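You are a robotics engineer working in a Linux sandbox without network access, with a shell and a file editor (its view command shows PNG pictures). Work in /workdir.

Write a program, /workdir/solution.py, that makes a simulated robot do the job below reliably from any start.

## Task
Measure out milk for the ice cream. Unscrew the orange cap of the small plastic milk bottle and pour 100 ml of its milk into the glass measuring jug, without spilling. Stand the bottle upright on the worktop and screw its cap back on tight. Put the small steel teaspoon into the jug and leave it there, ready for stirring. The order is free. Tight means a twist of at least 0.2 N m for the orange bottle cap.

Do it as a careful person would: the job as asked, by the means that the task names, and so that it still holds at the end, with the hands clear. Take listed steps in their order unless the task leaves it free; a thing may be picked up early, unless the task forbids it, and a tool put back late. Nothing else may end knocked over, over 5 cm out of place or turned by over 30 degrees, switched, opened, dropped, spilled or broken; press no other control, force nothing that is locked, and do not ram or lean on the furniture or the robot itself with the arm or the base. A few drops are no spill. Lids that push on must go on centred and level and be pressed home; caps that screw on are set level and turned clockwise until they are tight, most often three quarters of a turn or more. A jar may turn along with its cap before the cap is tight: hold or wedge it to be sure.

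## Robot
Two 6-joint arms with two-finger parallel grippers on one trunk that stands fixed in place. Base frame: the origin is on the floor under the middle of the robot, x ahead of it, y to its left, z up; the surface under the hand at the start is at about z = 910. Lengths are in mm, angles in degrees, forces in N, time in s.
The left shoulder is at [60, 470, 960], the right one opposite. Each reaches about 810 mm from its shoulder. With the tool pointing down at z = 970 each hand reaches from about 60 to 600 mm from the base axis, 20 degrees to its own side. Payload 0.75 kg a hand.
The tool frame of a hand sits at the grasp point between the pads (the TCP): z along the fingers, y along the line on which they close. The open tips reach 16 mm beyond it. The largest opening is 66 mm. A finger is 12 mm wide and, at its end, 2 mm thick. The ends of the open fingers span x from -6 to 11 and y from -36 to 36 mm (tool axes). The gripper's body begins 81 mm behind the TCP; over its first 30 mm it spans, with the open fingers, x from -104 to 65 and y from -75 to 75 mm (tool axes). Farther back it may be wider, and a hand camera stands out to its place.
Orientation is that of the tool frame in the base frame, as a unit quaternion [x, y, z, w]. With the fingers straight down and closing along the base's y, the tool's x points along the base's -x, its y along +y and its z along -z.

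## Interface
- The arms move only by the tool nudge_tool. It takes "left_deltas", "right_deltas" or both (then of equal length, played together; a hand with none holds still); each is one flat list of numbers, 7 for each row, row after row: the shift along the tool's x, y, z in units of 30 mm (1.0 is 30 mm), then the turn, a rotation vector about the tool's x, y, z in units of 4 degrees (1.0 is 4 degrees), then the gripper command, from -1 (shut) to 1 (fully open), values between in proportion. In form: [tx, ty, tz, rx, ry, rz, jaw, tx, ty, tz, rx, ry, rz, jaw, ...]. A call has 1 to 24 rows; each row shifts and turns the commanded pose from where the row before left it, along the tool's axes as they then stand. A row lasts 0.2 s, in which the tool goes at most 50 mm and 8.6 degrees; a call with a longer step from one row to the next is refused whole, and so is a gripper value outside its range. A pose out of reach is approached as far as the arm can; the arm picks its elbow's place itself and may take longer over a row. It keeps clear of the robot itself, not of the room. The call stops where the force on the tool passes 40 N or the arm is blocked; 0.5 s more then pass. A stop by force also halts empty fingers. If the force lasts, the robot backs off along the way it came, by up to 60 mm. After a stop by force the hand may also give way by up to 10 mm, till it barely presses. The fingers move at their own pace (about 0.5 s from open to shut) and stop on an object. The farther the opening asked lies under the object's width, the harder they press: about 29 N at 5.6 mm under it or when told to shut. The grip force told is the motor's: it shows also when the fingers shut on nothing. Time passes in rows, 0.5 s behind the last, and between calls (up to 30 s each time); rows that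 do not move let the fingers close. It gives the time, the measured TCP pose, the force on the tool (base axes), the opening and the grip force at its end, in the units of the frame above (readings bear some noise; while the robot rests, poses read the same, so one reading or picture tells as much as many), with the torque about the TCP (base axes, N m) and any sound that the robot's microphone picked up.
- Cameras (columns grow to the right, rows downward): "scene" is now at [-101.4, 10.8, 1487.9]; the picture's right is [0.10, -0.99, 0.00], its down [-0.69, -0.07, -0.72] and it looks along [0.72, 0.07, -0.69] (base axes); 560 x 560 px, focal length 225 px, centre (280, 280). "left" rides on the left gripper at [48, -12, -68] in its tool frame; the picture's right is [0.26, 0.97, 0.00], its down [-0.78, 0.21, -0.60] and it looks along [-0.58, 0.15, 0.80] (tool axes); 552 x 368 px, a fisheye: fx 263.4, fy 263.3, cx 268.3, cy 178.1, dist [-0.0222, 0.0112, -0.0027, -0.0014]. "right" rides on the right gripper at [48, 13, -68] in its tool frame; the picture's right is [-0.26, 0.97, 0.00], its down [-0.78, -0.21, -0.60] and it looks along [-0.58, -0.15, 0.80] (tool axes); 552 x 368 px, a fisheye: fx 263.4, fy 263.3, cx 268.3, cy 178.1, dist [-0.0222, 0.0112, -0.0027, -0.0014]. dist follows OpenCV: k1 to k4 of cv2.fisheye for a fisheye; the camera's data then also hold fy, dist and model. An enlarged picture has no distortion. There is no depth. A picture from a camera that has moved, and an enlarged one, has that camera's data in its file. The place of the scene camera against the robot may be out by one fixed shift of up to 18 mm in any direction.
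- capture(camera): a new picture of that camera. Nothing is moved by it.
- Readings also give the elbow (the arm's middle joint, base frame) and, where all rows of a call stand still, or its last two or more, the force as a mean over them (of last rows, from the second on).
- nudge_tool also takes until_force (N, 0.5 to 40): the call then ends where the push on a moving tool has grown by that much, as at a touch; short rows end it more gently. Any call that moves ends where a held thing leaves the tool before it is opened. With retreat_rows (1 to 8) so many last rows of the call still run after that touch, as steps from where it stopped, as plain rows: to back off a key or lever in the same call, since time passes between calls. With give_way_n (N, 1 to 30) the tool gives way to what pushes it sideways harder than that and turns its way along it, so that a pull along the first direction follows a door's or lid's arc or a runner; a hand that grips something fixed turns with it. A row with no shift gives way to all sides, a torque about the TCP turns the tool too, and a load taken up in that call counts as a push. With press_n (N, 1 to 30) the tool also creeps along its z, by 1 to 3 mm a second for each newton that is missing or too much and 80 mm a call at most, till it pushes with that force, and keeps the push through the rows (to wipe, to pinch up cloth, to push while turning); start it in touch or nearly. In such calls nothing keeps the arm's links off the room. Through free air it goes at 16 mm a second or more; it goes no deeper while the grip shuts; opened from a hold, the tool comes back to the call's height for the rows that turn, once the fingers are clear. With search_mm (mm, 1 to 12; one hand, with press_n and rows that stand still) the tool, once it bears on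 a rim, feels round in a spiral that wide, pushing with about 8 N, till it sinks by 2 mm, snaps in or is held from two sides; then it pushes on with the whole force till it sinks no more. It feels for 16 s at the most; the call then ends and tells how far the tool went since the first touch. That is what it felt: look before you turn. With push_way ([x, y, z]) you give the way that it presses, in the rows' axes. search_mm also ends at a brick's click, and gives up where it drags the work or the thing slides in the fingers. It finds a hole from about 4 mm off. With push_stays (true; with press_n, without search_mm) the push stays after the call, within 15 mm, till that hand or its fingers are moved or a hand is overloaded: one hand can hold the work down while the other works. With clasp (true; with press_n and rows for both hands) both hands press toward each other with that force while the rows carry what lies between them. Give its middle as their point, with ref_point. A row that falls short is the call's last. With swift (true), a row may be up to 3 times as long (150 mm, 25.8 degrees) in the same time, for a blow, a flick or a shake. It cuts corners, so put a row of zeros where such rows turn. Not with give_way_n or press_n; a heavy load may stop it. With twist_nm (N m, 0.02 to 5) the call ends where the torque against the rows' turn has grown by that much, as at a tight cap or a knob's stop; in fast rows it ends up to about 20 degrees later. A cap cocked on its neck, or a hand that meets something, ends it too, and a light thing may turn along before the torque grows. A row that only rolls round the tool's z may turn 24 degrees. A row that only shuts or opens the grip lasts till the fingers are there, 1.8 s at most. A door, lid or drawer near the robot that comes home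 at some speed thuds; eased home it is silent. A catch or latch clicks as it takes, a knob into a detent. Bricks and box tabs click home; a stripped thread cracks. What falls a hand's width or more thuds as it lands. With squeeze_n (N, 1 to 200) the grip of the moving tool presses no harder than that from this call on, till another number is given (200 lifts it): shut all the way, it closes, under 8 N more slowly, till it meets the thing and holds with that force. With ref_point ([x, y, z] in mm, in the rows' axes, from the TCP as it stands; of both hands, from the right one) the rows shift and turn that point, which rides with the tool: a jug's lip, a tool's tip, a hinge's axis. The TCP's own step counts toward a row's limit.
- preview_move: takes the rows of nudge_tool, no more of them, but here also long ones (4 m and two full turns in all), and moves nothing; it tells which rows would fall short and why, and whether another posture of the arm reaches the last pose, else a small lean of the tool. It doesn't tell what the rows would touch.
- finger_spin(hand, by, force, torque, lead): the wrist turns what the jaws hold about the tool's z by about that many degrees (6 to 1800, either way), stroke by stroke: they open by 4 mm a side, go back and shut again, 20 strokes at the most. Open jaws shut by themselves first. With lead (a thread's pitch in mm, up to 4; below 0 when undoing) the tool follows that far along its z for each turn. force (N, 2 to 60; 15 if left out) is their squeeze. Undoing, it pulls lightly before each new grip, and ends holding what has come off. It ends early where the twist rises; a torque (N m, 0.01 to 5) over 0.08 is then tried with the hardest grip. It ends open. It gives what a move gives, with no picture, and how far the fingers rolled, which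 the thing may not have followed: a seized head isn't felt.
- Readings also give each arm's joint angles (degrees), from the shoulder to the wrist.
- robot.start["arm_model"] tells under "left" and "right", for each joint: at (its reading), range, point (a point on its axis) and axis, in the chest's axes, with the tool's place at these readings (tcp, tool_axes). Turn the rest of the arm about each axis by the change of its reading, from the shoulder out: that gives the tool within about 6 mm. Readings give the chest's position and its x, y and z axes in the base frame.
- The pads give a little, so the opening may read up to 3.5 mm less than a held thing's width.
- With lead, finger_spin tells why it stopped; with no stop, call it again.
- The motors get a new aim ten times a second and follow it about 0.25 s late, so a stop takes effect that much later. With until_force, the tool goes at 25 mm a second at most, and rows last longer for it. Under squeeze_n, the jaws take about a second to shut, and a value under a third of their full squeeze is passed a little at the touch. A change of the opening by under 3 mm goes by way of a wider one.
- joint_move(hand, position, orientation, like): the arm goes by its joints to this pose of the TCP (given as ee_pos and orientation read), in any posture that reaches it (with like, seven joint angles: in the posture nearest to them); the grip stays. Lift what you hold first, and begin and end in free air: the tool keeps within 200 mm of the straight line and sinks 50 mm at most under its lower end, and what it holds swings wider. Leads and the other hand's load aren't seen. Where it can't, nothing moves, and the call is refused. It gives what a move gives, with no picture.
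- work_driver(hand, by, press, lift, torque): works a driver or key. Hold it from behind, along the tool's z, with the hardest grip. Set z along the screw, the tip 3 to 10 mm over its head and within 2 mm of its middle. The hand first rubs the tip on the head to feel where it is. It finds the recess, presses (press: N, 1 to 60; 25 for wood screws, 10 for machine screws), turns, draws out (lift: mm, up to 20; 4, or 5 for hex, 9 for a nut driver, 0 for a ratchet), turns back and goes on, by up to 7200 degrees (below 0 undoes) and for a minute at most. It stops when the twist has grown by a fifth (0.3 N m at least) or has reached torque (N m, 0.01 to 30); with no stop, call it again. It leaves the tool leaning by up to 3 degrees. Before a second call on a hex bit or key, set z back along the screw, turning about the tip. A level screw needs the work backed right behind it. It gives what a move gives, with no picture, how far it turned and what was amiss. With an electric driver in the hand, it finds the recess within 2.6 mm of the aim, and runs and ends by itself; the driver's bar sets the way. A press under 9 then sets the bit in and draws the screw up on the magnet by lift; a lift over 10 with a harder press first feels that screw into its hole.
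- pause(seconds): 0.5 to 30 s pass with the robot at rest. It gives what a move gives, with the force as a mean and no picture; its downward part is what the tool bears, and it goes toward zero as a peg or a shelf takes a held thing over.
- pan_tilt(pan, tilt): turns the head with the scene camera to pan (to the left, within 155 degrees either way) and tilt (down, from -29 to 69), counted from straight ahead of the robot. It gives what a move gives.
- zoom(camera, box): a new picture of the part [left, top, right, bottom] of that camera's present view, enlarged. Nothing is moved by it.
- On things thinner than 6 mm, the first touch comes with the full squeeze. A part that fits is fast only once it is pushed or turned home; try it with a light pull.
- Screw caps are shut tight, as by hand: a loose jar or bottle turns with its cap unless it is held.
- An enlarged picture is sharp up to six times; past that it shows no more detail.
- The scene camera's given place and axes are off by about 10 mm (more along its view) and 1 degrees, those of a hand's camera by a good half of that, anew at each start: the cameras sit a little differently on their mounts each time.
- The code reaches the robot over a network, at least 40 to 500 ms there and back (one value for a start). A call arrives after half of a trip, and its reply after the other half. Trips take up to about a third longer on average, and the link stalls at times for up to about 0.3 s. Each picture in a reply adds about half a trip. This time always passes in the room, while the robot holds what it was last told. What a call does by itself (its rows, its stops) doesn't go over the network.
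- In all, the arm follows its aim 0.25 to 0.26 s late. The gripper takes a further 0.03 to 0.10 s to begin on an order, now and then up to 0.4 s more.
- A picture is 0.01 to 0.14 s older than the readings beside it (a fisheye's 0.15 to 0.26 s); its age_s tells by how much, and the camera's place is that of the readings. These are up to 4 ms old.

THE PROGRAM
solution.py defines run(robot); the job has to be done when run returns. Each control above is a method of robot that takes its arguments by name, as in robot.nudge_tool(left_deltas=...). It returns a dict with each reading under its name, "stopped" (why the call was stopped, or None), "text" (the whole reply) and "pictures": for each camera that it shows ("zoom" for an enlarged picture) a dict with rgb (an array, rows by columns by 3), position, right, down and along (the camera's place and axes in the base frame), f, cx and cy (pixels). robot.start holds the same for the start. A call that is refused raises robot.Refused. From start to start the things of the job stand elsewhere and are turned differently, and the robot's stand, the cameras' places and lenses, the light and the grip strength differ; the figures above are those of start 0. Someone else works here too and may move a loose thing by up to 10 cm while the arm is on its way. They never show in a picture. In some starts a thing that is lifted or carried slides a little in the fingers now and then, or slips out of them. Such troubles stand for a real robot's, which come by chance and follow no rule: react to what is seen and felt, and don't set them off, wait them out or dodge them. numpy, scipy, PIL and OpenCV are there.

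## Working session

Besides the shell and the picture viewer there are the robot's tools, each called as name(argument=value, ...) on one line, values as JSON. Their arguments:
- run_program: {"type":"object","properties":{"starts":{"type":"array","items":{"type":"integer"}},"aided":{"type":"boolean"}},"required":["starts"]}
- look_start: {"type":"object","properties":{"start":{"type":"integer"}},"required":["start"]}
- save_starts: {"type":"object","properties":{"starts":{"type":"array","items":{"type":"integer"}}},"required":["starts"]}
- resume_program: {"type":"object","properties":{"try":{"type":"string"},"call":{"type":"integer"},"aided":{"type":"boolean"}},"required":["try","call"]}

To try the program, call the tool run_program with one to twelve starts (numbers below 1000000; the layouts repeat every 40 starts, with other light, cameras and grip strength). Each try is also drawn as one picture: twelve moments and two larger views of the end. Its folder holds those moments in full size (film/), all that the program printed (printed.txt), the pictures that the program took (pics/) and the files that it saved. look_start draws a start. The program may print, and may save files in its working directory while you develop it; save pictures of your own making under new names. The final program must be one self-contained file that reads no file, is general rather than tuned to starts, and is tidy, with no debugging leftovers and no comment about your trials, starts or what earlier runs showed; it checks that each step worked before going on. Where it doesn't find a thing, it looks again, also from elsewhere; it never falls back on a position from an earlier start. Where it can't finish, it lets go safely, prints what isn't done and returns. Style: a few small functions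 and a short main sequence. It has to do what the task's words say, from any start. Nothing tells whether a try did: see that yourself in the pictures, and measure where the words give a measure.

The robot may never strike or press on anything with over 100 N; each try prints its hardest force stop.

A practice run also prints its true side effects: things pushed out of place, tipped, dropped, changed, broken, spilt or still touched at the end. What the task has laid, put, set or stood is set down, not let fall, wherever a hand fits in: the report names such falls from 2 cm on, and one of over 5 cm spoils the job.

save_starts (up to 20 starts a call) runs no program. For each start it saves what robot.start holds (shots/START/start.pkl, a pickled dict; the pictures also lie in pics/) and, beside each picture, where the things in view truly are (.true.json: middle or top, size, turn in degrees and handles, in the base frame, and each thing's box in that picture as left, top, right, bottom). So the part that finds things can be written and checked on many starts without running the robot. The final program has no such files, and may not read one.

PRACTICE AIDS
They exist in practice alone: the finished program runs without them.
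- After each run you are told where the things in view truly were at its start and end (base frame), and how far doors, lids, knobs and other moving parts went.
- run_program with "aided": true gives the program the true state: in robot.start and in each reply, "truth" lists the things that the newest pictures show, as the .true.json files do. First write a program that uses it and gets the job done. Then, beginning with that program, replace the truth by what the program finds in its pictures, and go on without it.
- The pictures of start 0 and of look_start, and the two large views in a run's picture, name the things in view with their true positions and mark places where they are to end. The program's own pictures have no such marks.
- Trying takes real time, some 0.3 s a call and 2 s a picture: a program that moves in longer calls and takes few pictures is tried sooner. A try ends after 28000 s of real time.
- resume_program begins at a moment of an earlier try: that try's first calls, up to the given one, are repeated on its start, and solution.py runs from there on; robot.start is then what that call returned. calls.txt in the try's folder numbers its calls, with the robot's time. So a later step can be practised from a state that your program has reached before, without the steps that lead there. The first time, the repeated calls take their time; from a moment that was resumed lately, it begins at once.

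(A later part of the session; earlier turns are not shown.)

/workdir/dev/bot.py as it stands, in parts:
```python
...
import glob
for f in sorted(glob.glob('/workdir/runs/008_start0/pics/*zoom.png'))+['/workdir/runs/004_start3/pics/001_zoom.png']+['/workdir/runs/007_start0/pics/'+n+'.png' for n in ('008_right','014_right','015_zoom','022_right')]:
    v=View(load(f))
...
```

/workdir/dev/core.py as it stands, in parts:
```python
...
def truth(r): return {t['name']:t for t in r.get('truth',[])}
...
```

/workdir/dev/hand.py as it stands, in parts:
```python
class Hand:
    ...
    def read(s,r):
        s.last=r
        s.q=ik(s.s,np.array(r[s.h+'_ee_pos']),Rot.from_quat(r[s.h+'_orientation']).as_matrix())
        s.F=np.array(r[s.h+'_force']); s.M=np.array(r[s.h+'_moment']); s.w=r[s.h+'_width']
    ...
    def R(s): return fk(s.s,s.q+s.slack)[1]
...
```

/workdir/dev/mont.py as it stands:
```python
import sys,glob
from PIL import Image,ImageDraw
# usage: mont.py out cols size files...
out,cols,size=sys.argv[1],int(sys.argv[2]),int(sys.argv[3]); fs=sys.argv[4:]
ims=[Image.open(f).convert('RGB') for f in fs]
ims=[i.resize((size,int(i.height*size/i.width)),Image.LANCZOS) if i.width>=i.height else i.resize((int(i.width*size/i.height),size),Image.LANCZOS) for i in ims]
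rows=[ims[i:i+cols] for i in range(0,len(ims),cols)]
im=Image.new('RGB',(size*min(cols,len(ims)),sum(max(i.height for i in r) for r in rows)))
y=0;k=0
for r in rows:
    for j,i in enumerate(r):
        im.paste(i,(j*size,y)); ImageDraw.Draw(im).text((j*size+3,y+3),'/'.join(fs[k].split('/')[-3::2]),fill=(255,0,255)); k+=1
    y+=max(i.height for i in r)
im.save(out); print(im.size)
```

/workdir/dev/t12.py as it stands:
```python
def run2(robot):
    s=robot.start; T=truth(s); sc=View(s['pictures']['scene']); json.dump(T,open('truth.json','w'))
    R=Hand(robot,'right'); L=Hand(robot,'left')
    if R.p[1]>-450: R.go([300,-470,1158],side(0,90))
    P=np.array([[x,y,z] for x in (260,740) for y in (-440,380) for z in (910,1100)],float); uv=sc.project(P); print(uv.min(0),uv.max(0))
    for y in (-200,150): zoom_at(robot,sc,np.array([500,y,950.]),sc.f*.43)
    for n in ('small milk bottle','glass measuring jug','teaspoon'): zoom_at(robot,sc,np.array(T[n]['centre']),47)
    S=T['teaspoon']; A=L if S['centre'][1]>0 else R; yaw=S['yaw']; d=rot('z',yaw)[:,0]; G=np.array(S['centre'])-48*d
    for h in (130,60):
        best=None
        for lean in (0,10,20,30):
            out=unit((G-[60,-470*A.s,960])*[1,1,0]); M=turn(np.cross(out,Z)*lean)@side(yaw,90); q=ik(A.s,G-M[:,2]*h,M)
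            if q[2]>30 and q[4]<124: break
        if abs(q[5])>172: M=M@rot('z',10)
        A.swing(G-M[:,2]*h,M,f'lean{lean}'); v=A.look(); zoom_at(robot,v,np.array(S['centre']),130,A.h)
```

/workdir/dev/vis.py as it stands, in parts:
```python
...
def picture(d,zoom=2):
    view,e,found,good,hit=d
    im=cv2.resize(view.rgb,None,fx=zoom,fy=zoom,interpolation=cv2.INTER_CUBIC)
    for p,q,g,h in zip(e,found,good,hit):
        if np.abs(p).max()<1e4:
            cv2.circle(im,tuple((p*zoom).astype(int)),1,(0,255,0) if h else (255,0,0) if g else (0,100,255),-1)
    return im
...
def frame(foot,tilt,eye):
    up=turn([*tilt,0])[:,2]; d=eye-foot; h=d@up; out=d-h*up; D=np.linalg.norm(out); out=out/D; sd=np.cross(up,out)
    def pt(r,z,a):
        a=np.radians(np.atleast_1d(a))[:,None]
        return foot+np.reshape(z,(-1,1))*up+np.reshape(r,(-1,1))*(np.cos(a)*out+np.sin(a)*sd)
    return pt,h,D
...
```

View /tmp/a.png

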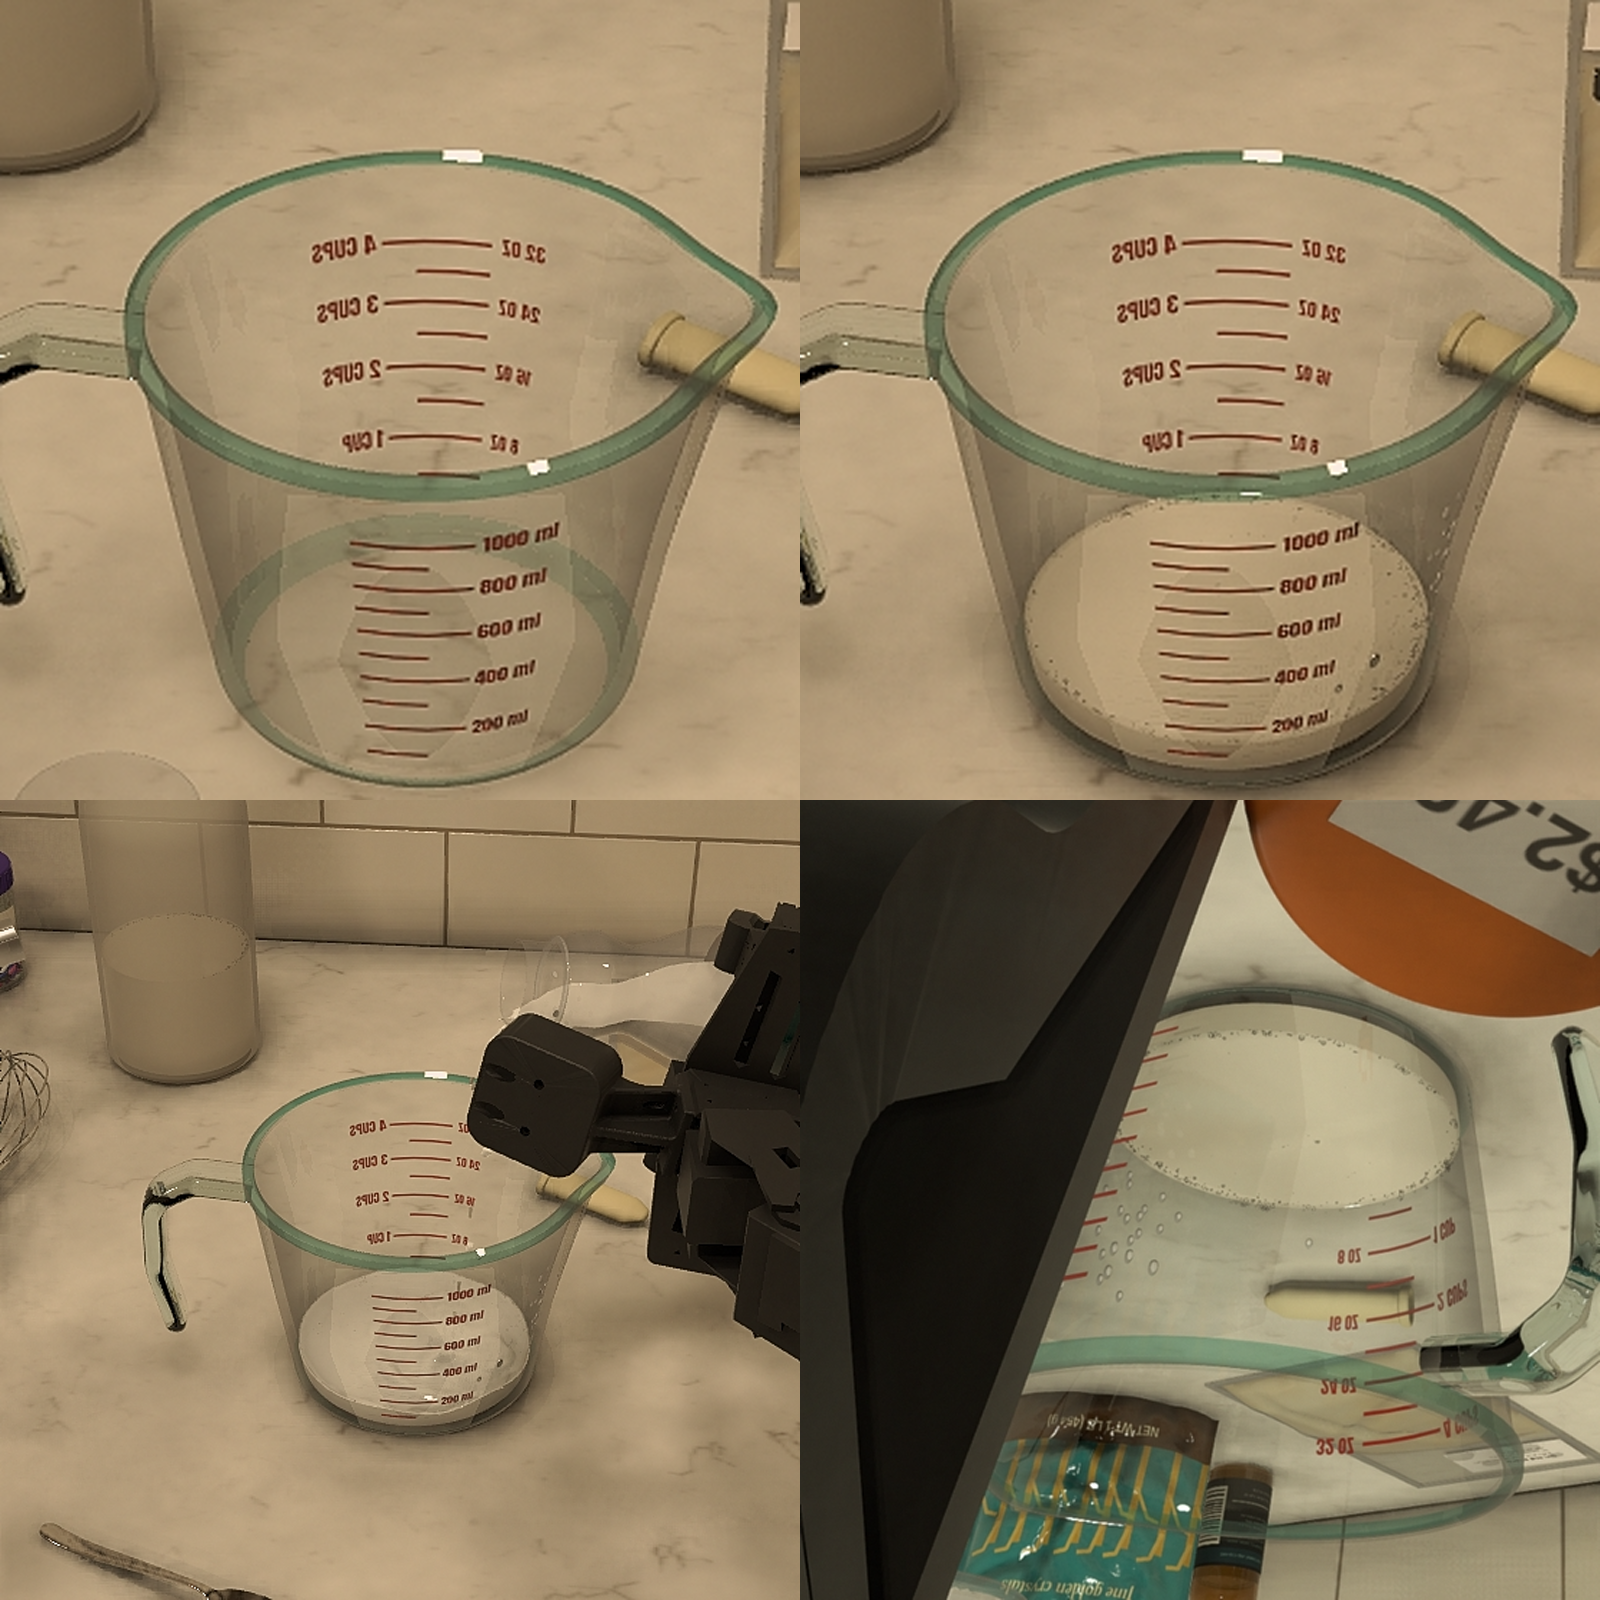

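```bash
cd /workdir; cat runs/024_start50/printed.txt runs/024_start50/calls.txt | cut -c1-250; ls runs/024_start50/film; python3 dev/mont.py /tmp/a.png 6 300 runs/024_start50/film/*.png
```

```text
[ 85.4  209.64] [497.93 370.75]
   5.5 l lean0 p=[ 254.7   93.3 1045.1] dp=[-2.2 -0.1 -1.9] dR=[ 0.3 -0.2  0.3] q=[63 13 76  0 91 43] F=[-7.  14.7 -5.4] Mz=0.01 w=66.1 g=0.1  
   7.1 l lean0 p=[257.4  94.9 976.4] dp=[ 0.5  1.5 -0.6] dR=[ 0.2 -0.2 -0.3] q=[62 14 88  0 79 42] F=[ 0.3 -2.   6.1] Mz=0.02 w=66.1 g=0.1  
1 0.4 s zoom
2 0.5 s zoom
3 0.6 s zoom
4 0.7 s zoom
5 0.8 s zoom
6 5.5 s nudge_tool
7 5.5 s capture
8 5.6 s zoom
9 7.1 s nudge_tool
10 7.1 s capture
11 7.3 s zoom
00_0s.png
01_0s.png
02_0s.png
03_5s.png
04_5s.png
05_5s.png
06_5s.png
07_5s.png
08_5s.png
09_7s.png
10_7s.png
11_7s.png
(1800, 374)
```

View /tmp/a.png

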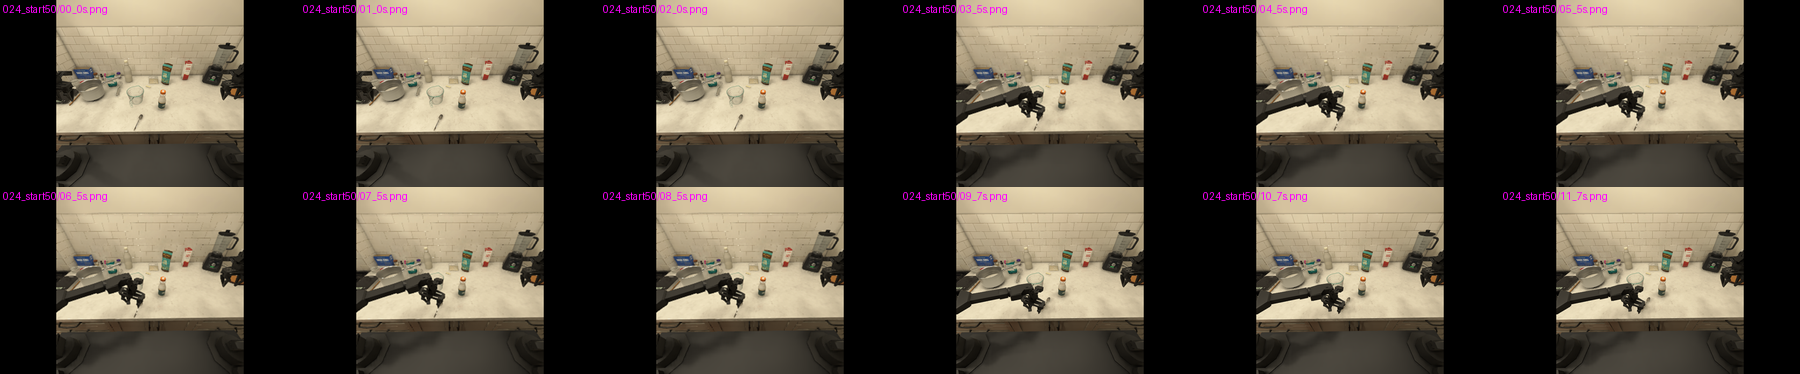

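```bash
cd /workdir; python3 dev/mont.py /tmp/a.png 4 400 runs/024_start50/pics/011_left.png runs/024_start50/pics/012_zoom.png runs/024_start55/pics/013_left.png runs/024_start55/pics/014_zoom.png; cat runs/024_start50/pics/011_left.json runs/024_start50/pics/012_zoom.json | tr -d '\n '
```

```text
(1600, 400)
{"position":[208.2,100.4,1043.4],"right":[0.0951,0.9954,0.0025],"down":[0.7973,-0.0778,0.5985],"along":[0.596,-0.0548,-0.8011],"f":263.4,"cx":268.3,"cy":178.1,"fy":263.3,"dist":[-0.0222,0.0112,-0.0027,-0.0014],"model":"fisheye","age_s":0.205}{"position":[208.3,100.4,1043.1],"right":[0.0949,0.9954,0.0023],"down":[0.7973,-0.0775,0.5986],"along":[0.5961,-0.055,-0.801],"f":442.4,"cx":324.9,"cy":260.3,"age_s":0.202}
```

View /tmp/a.png

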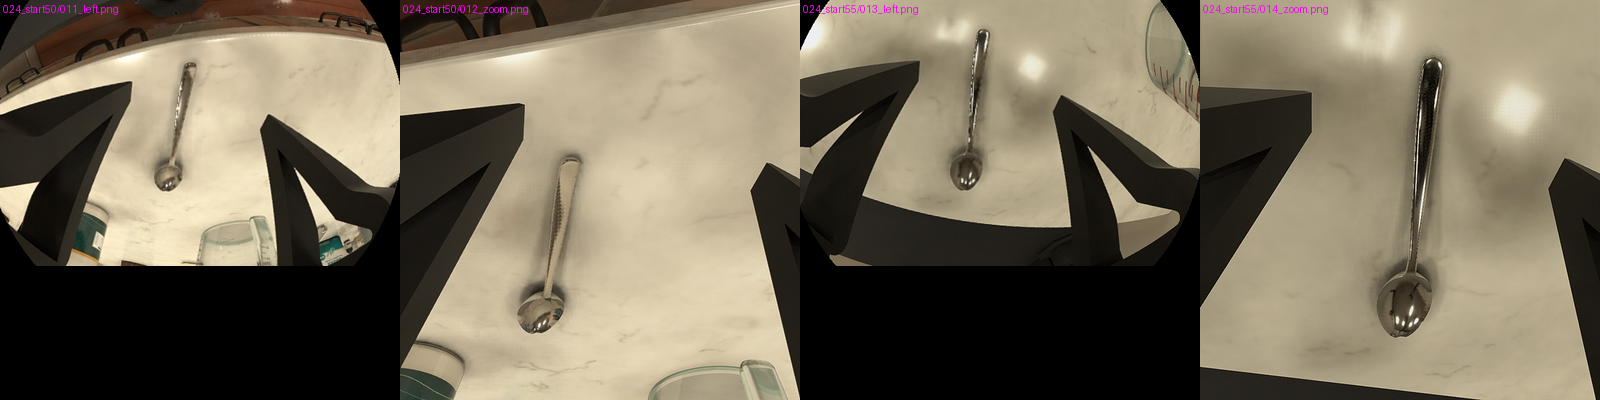

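```bash
cd /workdir
mkdir -p src; cat > src/a_base.py <<'E'
"""Put the teaspoon into the jug, pour in 100 ml of milk and close the bottle again.

Lengths are in mm and angles in degrees. Things are found by fitting their outlines to the pictures.
"""
import time
from collections import namedtuple
from itertools import product

import cv2
import numpy as np
from scipy import ndimage
from scipy.spatial.transform import Rotation

X, Y, Z = np.eye(3)
WORKTOP = 910


class Failed(Exception):
    """A step that could not be done."""


# ---------------------------------------------------------------- geometry

def unit(v):
    return v / np.linalg.norm(v, axis=-1, keepdims=True)


def turn(vector):
    return Rotation.from_rotvec(vector, degrees=True).as_matrix()


def rotvec(matrix):
    return Rotation.from_matrix(matrix).as_rotvec(degrees=True)


def heading(v):
    return np.degrees(np.arctan2(v[1], v[0]))


def gap(a, b):
    """Horizontal distance."""
    return np.linalg.norm((a - b)[..., :2], axis=-1)


class Pose:
    """A place p with axes R. `@` chains poses or maps points, `+` shifts in the outer frame."""

    def __init__(self, p=(0, 0, 0), R=np.eye(3)):
        self.p, self.R = np.array(p, float), R

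    def __matmul__(self, other):
        if isinstance(other, Pose):
            return Pose(self @ other.p, self.R @ other.R)
        return np.asarray(other) @ self.R.T + self.p

    def __add__(self, shift):
        return Pose(self.p + shift, self.R)

    @property
    def inv(self):
        return Pose(-self.p @ self.R, self.R.T)

    def moved(self, shift=(0, 0, 0), angles=(0, 0, 0)):
        """Shifted and turned along its own axes."""
        return self @ Pose(shift, turn(angles))


def standing(place, yaw=0):
    return Pose([place[0], place[1], WORKTOP], turn(Z * yaw))


E
cat > src/b_view.py <<'E'
# ---------------------------------------------------------------- pictures

Edge = namedtuple("Edge", "channel least points inward")


class View:
    """A picture with its camera, split into channels that do not depend on the light."""

    def __init__(self, picture, camera=None):
        axes = np.column_stack([picture["right"], picture["down"], picture["along"]])
        self.camera = camera or Pose(picture["position"], Rotation.from_matrix(axes).as_matrix())
        self.rgb, self.f = picture["rgb"], picture["f"]
        self.centre = np.array([picture["cx"], picture["cy"]])
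        self.lens = [*picture["dist"][::-1], 1] if picture.get("model") == "fisheye" else None
        r, g, b = np.moveaxis(np.log(cv2.GaussianBlur(self.rgb.astype(np.float32), (0, 0), 0.7) + 8), 2, 0)
        channels = {"dark": -(r + g + b) / 3, "orange": r - b, "green": g - r}
        self.channels = {name: c - np.median(c[r >= np.median(r)]) for name, c in channels.items()}
        self.channels["bright"] = -self.channels["dark"]
        self.channels["label"] = self.channels["dark"] / 2 + self.channels["green"]

    def project(self, points):
        d = self.camera.inv @ points
        if self.lens is None:
            return self.centre + self.f * d[..., :2] / np.maximum(d[..., 2:], 1)
        angle = np.arctan2(np.linalg.norm(d[..., :2], axis=-1, keepdims=True), d[..., 2:])
        return self.centre + self.f * unit(d[..., :2] + 1e-9) * angle * np.polyval(self.lens, angle ** 2)

    def rays(self, pixels):
        a = (pixels - self.centre) / self.f + 1e-9
        radius = np.linalg.norm(a, axis=-1, keepdims=True)
        angle = np.arctan(radius) if self.lens is None else radius / np.polyval(self.lens, radius ** 2)
        return np.concatenate([unit(a) * np.sin(angle), np.cos(angle)], -1) @ self.camera.R.T

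    def sample(self, channel, pixels):
        return ndimage.map_coordinates(self.channels[channel], [pixels[..., 1] - 0.5, pixels[..., 0] - 0.5],
                                       order=1, cval=np.nan)


def edge_steps(view, pose, edge, reach):
    """For each point of an edge: its pixel, its inward normal, and the channel's step at offsets along that."""
    pixels = view.project(pose @ edge.points)
    normals = unit(np.gradient(pixels, axis=0))[:, ::-1] * [1, -1]
    normals *= np.sign(np.sum(normals * (view.project(pose @ (edge.points + edge.inward)) - pixels), 1))[:, None]
    offsets = np.arange(-reach - 2, reach + 2.1, 0.5)
    profiles = view.sample(edge.channel, pixels[:, None] + offsets[:, None] * normals[:, None])
    steps = ndimage.correlate1d(profiles, np.array([-1, -1, -1, 0, 1, 1, 1]) / 3, axis=1)
    return pixels, normals, offsets[3:-3], np.nan_to_num(steps[:, 3:-3])


def trace(view, pose, edge, reach):
    """The strongest step near each point of an edge: its pixel, the normal, and whether it is clear."""
    pixels, normals, offsets, steps = edge_steps(view, pose, edge, reach)
    best = np.argmax((steps * (1 - 0.4 * (offsets / reach) ** 2))[:, 1:-1], 1) + 1
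    a, b, c = (steps[np.arange(len(best)), best + k] for k in (-1, 0, 1))
    offset = offsets[best] + np.clip((c - a) / np.maximum(2 * b - a - c, 1e-6), -2, 2) / 4
    return pixels + offset[:, None] * normals, normals, b > edge.least


def fit(view, shape, guess, spread, reaches=(12, 6, 3, 2, 2)):
    """Move a shape from `guess`, by about `spread` along and about its own axes, onto the picture's edges.

    Gives its pose and the share of its outline that was seen there.
    """
    def place(u):
        return guess.moved(*np.reshape(u * spread, (2, 3)))

    def miss(u):
        return np.sum((view.project(place(u) @ points) - found) * normals, 1)[clear]

    u = np.zeros(6)
    for reach in reaches:
        edges = shape(place(u).inv @ view.camera.p)
        points = np.concatenate([edge.points for edge in edges])
        found, normals, clear = map(np.concatenate, zip(*(trace(view, place(u), edge, reach) for edge in edges)))
        error = miss(u)
        slope = np.array([miss(u + d) - error for d in np.eye(6) / 100]).T * 100
        step = np.zeros(6)
        for _ in range(8):
            weighted = slope.T / (max(reach / 4, 0.5) ** 2 + (error + slope @ step) ** 2)
            step = -np.linalg.solve(weighted @ slope + np.eye(6), weighted @ error + u)
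        u = u + step
    return place(u), np.sum(np.abs(miss(u)) < 1.2) / len(points)


E
cat > /tmp/jg.py <<'E'
import glob,json
exec(open('src/a_base.py').read()); exec(open('src/b_view.py').read())
from scipy.optimize import least_squares
np.set_printoptions(precision=2,suppress=True,linewidth=200)
def load(f):
    p=json.load(open(f.replace('.png','.json'))); p['rgb']=cv2.imread(f)[...,::-1].copy(); return p
def arc(eye,r,z,angles):
    a=np.radians(angles+heading(eye)); return np.column_stack(np.broadcast_arrays(r*np.cos(a),r*np.sin(a),z))
g0=np.array([73.7,2.3,3,13,17,52,0,50,8,56.5,72.5,0]) # r,w,h,spout,sigma,base r,z, far r,z, wall r(25), r(95), spout dz
def jug(eye,g=None):
    g=G if g is None else g
    a=np.arange(-180,180,4.); b=np.exp(-(a/g[4])**2); rim=arc(X,g[0]+g[3]*b,116-g[2]+g[11]*b,a)
    n=unit(np.cross(np.gradient(rim,axis=0),rim-eye))*[g[1],g[1],g[2]]
    out=[Edge('green',.04,rim+s*n,-s*n) for s in (1,-1)]
    out.append(Edge('green',.02,arc(eye,g[5],g[6],np.linspace(-70,70,30)),Z*2))
    out.append(Edge('green',.015,arc(eye,g[7],g[8],np.linspace(115,245,30)),-Z*2))
    z=np.linspace(20,95,16); r=g[9]+(g[10]-g[9])*(z-25)/70; k=(g[10]-g[9])/70
    t=np.degrees(np.arccos(np.clip((r[0]+k*(eye[2]-z[0]))/np.hypot(*eye[:2]),-1,1)))
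    for s in (1,-1):
        P=arc(eye,r,z,s*t); out.append(Edge('dark',.04,P,-P*[.03,.03,0]))
    return out
G=g0.copy()
data=[]
for d in sorted(glob.glob('runs/024*')):
    t=json.load(open(d+'/truth.json'))['glass measuring jug']; data.append((sorted(glob.glob(d+'/pics/*zoom.png'))[3],t))
data.append(('runs/014_start0/pics/121_zoom.png',{'centre':[625,109,968],'yaw':-84}))
V=[];P=[]
for f,t in data:
    v=View(load(f)); p0=standing(t['centre'],t['yaw']).moved([24,0,0]); best=None
    for dx,dy in product((-40,-20,0,20,40),repeat=2):
        r=fit(v,jug,p0+[dx,dy,0],[20,20,20,1,1,5],(20,12,6,3,2))
        if best is None or r[1]>best[1]: best=r
    V.append(v);P.append(best[0]); print(f,best[0].p-p0.p,best[1])
for it in range(5):
    obs=[]
    for v,p in zip(V,P):
        E=jug(p.inv@v.camera.p); obs.append([np.concatenate(k) for k in zip(*(trace(v,p,e,5 if it<2 else 2) for e in E))])
    def res(x):
        o=[(x[:12]-g0)/np.array([.3,1,1,5,5,5,.01,5,5,5,5,3])]
        for i,(v,p,(f,n,c)) in enumerate(zip(V,P,obs)):
            q=p.moved(x[12+6*i:15+6*i],x[15+6*i:18+6*i]); E=jug(q.inv@v.camera.p,x[:12])
            o.append(np.sum((v.project(q@np.concatenate([e.points for e in E]))-f)*n,1)[c]); o.append(q.R[:2,2]*57/1.5)
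        o.append([(x[0]+x[1]-76)*100]); return np.concatenate(o)
    x=least_squares(res,np.r_[G,np.zeros(6*len(V))],loss='cauchy',f_scale=.5,max_nfev=15).x; G=x[:12]
    P=[p.moved(x[12+6*i:15+6*i],x[15+6*i:18+6*i]) for i,p in enumerate(P)]; print(G)
ims=[]
for v,p,(f,t) in zip(V,P,data):
    p,sc=fit(v,jug,p,[20,20,20,1,1,5],(2,2)); print(p.p-standing(t['centre'],t['yaw']).moved([24,0,0]).p,rotvec(turn(-Z*t['yaw'])@p.R),sc)
    c=v.project(p@[0,0,60]).astype(int); im=cv2.resize(v.rgb,None,fx=2,fy=2,interpolation=cv2.INTER_CUBIC)
    for e in jug(p.inv@v.camera.p):
        for u in v.project(p@e.points): cv2.circle(im,tuple((u*2).astype(int)),1,(255,0,255),-1)
    ims.append(cv2.getRectSubPix(im,(760,760),(float(c[0]*2),float(c[1]*2))))
cv2.imwrite('/tmp/a.png',np.vstack([np.hstack([ims[0],ims[3]]),np.hstack([ims[5],ims[8]])])[...,::-1])
import pickle; pickle.dump((G,[(f,p.p,p.R) for (f,t),p in zip(data,P)]),open('/tmp/jg.pkl','wb'))
E
time python3 /tmp/jg.py
```

```text
runs/024_start41/pics/004_zoom.png [15.98  4.08 -8.89] 0.6066176470588235
runs/024_start42/pics/004_zoom.png [-14.79 -26.42 -17.54] 0.6213235294117647
runs/024_start45/pics/004_zoom.png [ 14.92 -24.14 -12.06] 0.5955882352941176
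runs/024_start50/pics/004_zoom.png [-30.25   6.07 -13.48] 0.5367647058823529
runs/024_start55/pics/005_zoom.png [11.82 12.4  -8.42] 0.6102941176470589
runs/024_start60/pics/004_zoom.png [-0.98 12.9  -8.31] 0.5183823529411765
runs/024_start62/pics/004_zoom.png [  1.84 -12.7    1.54] 0.5919117647058824
runs/024_start67/pics/005_zoom.png [ 4.39 22.92  6.32] 0.6139705882352942
runs/014_start0/pics/121_zoom.png [-30.28  -9.75 -22.27] 0.6066176470588235
[73.56  2.45  3.28 12.66 15.4  52.7   0.   36.67 22.29 56.04 72.48  1.78]
[73.56  2.44  3.3  12.59 15.32 52.77  0.   48.6  14.2  55.9  72.3   1.9 ]
[73.59  2.41  3.41 12.56 15.13 52.8   0.   53.94 10.47 55.75 72.13  2.06]
[73.59  2.41  3.43 12.56 15.38 52.76  0.   57.2   8.04 55.72 72.11  2.1 ]
[73.6   2.41  3.43 11.9  14.48 52.66  0.   58.18  7.28 55.66 72.06  1.07]
[16.88  3.78 -9.26] [ 0.7  -0.24  0.19] 0.7169117647058824
[-13.5  -26.88 -18.33] [-0.98 -0.31 -0.91] 0.7022058823529411
[ 16.46 -23.76 -12.9 ] [-0.48  0.31 -0.7 ] 0.6838235294117647
[-29.09   6.39 -14.07] [-0.49  1.05  1.3 ] 0.6801470588235294
[12.47 12.16 -8.64] [ 0.99 -0.06  0.9 ] 0.7205882352941176
[ 0.88 13.02 -9.13] [-0.21  0.04  0.31] 0.7205882352941176
[  3.87 -12.94   0.58] [ 0.49  0.61 -1.09] 0.7352941176470589
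[ 5.03 23.03  6.12] [-0.57 -0.83  0.08] 0.7279411764705882
[-29.66  -9.93 -22.54] [-1.38 -0.36 -0.53] 0.7169117647058824
real	0m54.877s
user	0m58.057s
sys	0m0.515s
```

View /tmp/a.png

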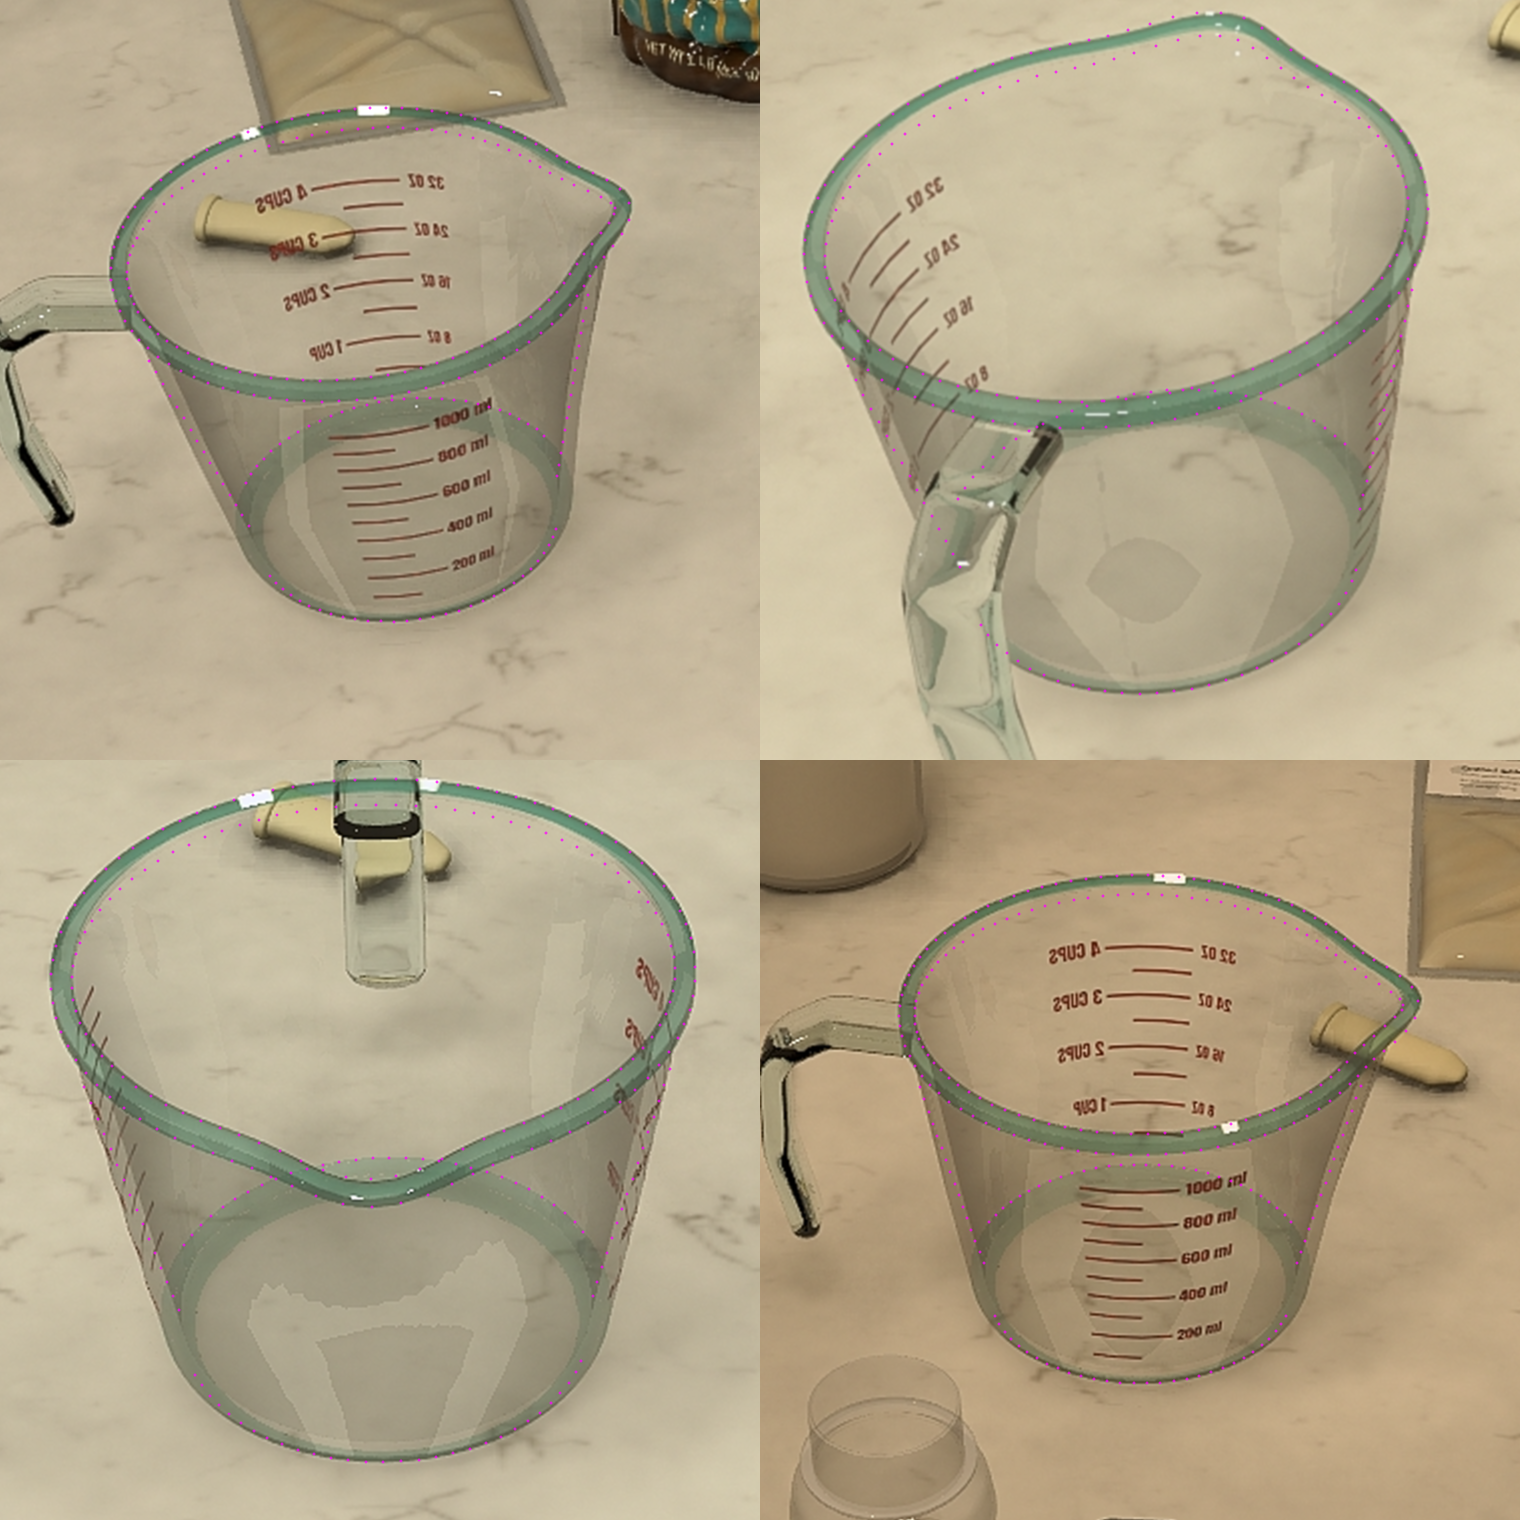

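```bash
cd /workdir; python3 - <<'E'
s=open('/tmp/jg.py').read()
a=s.index('g0=np.array'); b=s.index('G=g0.copy()')
s=s[:a]+'''g0=np.array([71.3,115.5,75.6,115,75.5,110.5,12.2,15,52.7,58,7.3,58.5,72.5,54.5,69]); NG=len(g0)
def jug(eye,g=None):
    g=G if g is None else g; out=[]
    for r,z,a,inw in ((g[0],g[1],np.arange(-180,180,5.),[.03,.03,0]),(g[2],g[3],np.arange(100,261,5.),[-.03,-.03,0]),(g[4],g[5],np.arange(-80,81,5.),[-.03,-.03,0])):
        b=np.exp(-(((a+heading(eye)+180)%360-180)/g[7])**2); P=arc(eye,r+g[6]*b,z,a); out.append(Edge('green',.04,P,P*inw))
    out.append(Edge('green',.02,arc(eye,g[8],0,np.linspace(-55,55,30)),Z*2))
    out.append(Edge('green',.015,arc(eye,g[9],g[10],np.linspace(115,245,30)),-Z*2))
    for r0,r1 in (g[11:13],g[13:15]):
      z=np.linspace(20,85,16); r=r0+(r1-r0)*(z-25)/70; k=(r1-r0)/70
      t=np.degrees(np.arccos(np.clip((r[0]+k*(eye[2]-z[0]))/np.hypot(*eye[:2]),-1,1)))
      for s in (1,-1):
        P=arc(eye,r,z,s*t); out.append(Edge('dark',.03,P,-P*[.03,.03,0]))
    return out
'''+s[b:]
s=s.replace("for dx,dy in product((-40,-20,0,20,40),repeat=2):\n        r=fit(v,jug,p0+[dx,dy,0],[20,20,20,1,1,5],(20,12,6,3,2))","import pickle\n    for ff,pp,RR in [k for k in pickle.load(open('/tmp/jg.pkl','rb'))[1] if k[0]==f]:\n        r=fit(v,jug,Pose(pp,RR),[20,20,20,1,1,5],(2,2))")
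s=s.replace("(x[:12]-g0)/np.array([.3,1,1,5,5,5,.01,5,5,5,5,3])","(x[:NG]-g0)/np.array([1,.3,.3,.3,.3,2,3,3,3,3,3,3,3,3,3])").replace("x[12+6*i:15+6*i],x[15+6*i:18+6*i]","x[NG+6*i:NG+3+6*i],x[NG+3+6*i:NG+6+6*i]").replace("x[:12]","x[:NG]").replace("o.append([(x[0]+x[1]-76)*100]); ","o.append([(x[2]-75.7)*100,(x[3]-115.3)*100]); ").replace("5 if it<2 else 2","2")
s=s.replace("import pickle; pickle.dump((G,[(f,p.p,p.R) for (f,t),p in zip(data,P)]),open('/tmp/jg.pkl','wb'))","pickle.dump((G,[(f,p.p,p.R) for (f,t),p in zip(data,P)]),open('/tmp/jg2.pkl','wb'))")
s+='''
for v,p,(f,t) in zip(V,P,data):
    eye=p.inv@v.camera.p
    if abs(heading(eye)+90)>50: continue
    z=np.arange(5,110,.1); r=G[11]+(G[12]-G[11])*(z-25)/70; pr=0
    for a in np.arange(-101,-90,1.): pr=pr+v.sample('green',v.project(p@arc(X,r,z,a)))
    from scipy.signal import find_peaks
    k,_=find_peaks(-pr,prominence=1); print(f,round(heading(eye)),z[k])
'''
open('/tmp/jg2.py','w').write(s)
E
time python3 /tmp/jg2.py
```

```text
runs/024_start41/pics/004_zoom.png [ 17.98   3.64 -10.09] 0.7633587786259542
runs/024_start42/pics/004_zoom.png [-12.78 -26.87 -18.85] 0.7213740458015268
runs/024_start45/pics/004_zoom.png [ 17.49 -23.52 -13.72] 0.7862595419847328
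runs/024_start50/pics/004_zoom.png [-27.57   6.59 -15.48] 0.7557251908396947
runs/024_start55/pics/005_zoom.png [14.19 11.96 -9.93] 0.7442748091603053
runs/024_start60/pics/004_zoom.png [  2.38  13.06 -10.36] 0.7290076335877863
runs/024_start62/pics/004_zoom.png [  5.33 -12.45  -0.55] 0.7862595419847328
runs/024_start67/pics/005_zoom.png [ 6.44 23.04  5.16] 0.7251908396946565
runs/014_start0/pics/121_zoom.png [-28.6   -9.95 -23.38] 0.767175572519084
[ 71.67 113.22  75.75 113.62  75.53 108.58  11.73  14.03  54.41  58.31   5.73  60.92  73.12  56.67  68.14]
[ 71.67 113.14  75.7  113.59  75.54 108.49  11.7   14.06  54.51  58.31   5.64  61.58  72.54  56.68  67.67]
[ 71.63 112.91  75.7  113.33  75.5  108.28  11.68  14.07  54.65  58.3    5.45  61.57  72.49  56.69  67.66]
[ 71.63 112.89  75.7  113.31  75.5  108.26  11.68  14.07  54.66  58.29   5.43  61.58  72.47  56.69  67.66]
[ 71.63 112.89  75.7  113.31  75.5  108.26  11.68  14.07  54.66  58.29   5.43  61.58  72.47  56.69  67.66]
[18.44  3.59 -8.64] [ 0.65 -0.23  0.58] 0.9274809160305344
[-12.59 -26.9  -17.17] [-1.04 -0.3  -0.73] 0.916030534351145
[ 17.74 -23.34 -12.13] [-0.42  0.32 -0.98] 0.9427480916030534
[-26.71   6.93 -14.28] [-0.48  1.02 -0.17] 0.9007633587786259
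[14.64 11.86 -8.49] [ 0.96 -0.07  0.97] 0.8931297709923665
[ 3.23 13.03 -9.23] [-0.19  0.04  0.35] 0.9656488549618321
[  6.12 -12.18   0.67] [ 0.51  0.59 -1.31] 0.9389312977099237
[ 6.3  23.11  7.  ] [-0.5  -0.85 -0.56] 0.9122137404580153
[-28.29  -9.88 -21.79] [-1.44 -0.33  0.05] 0.9198473282442748
runs/024_start41/pics/004_zoom.png -90 [15.8 25.6 35.1 44.  52.6 61.  69.1 76.8 84.3 91.5]
runs/024_start42/pics/004_zoom.png -97 [ 15.7  25.6  35.2  44.1  52.6  61.1  69.1  76.8  84.4 105.6]
runs/024_start55/pics/005_zoom.png -77 [15.7 25.5 35.1 44.  52.7 61.  69.1 76.9 84.5 91.6]
runs/014_start0/pics/121_zoom.png -91 [15.7 25.6 35.  44.1 52.5 61.  69.  76.8 84.5 91.6]
real	0m29.847s
user	0m31.758s
sys	0m0.326s
```

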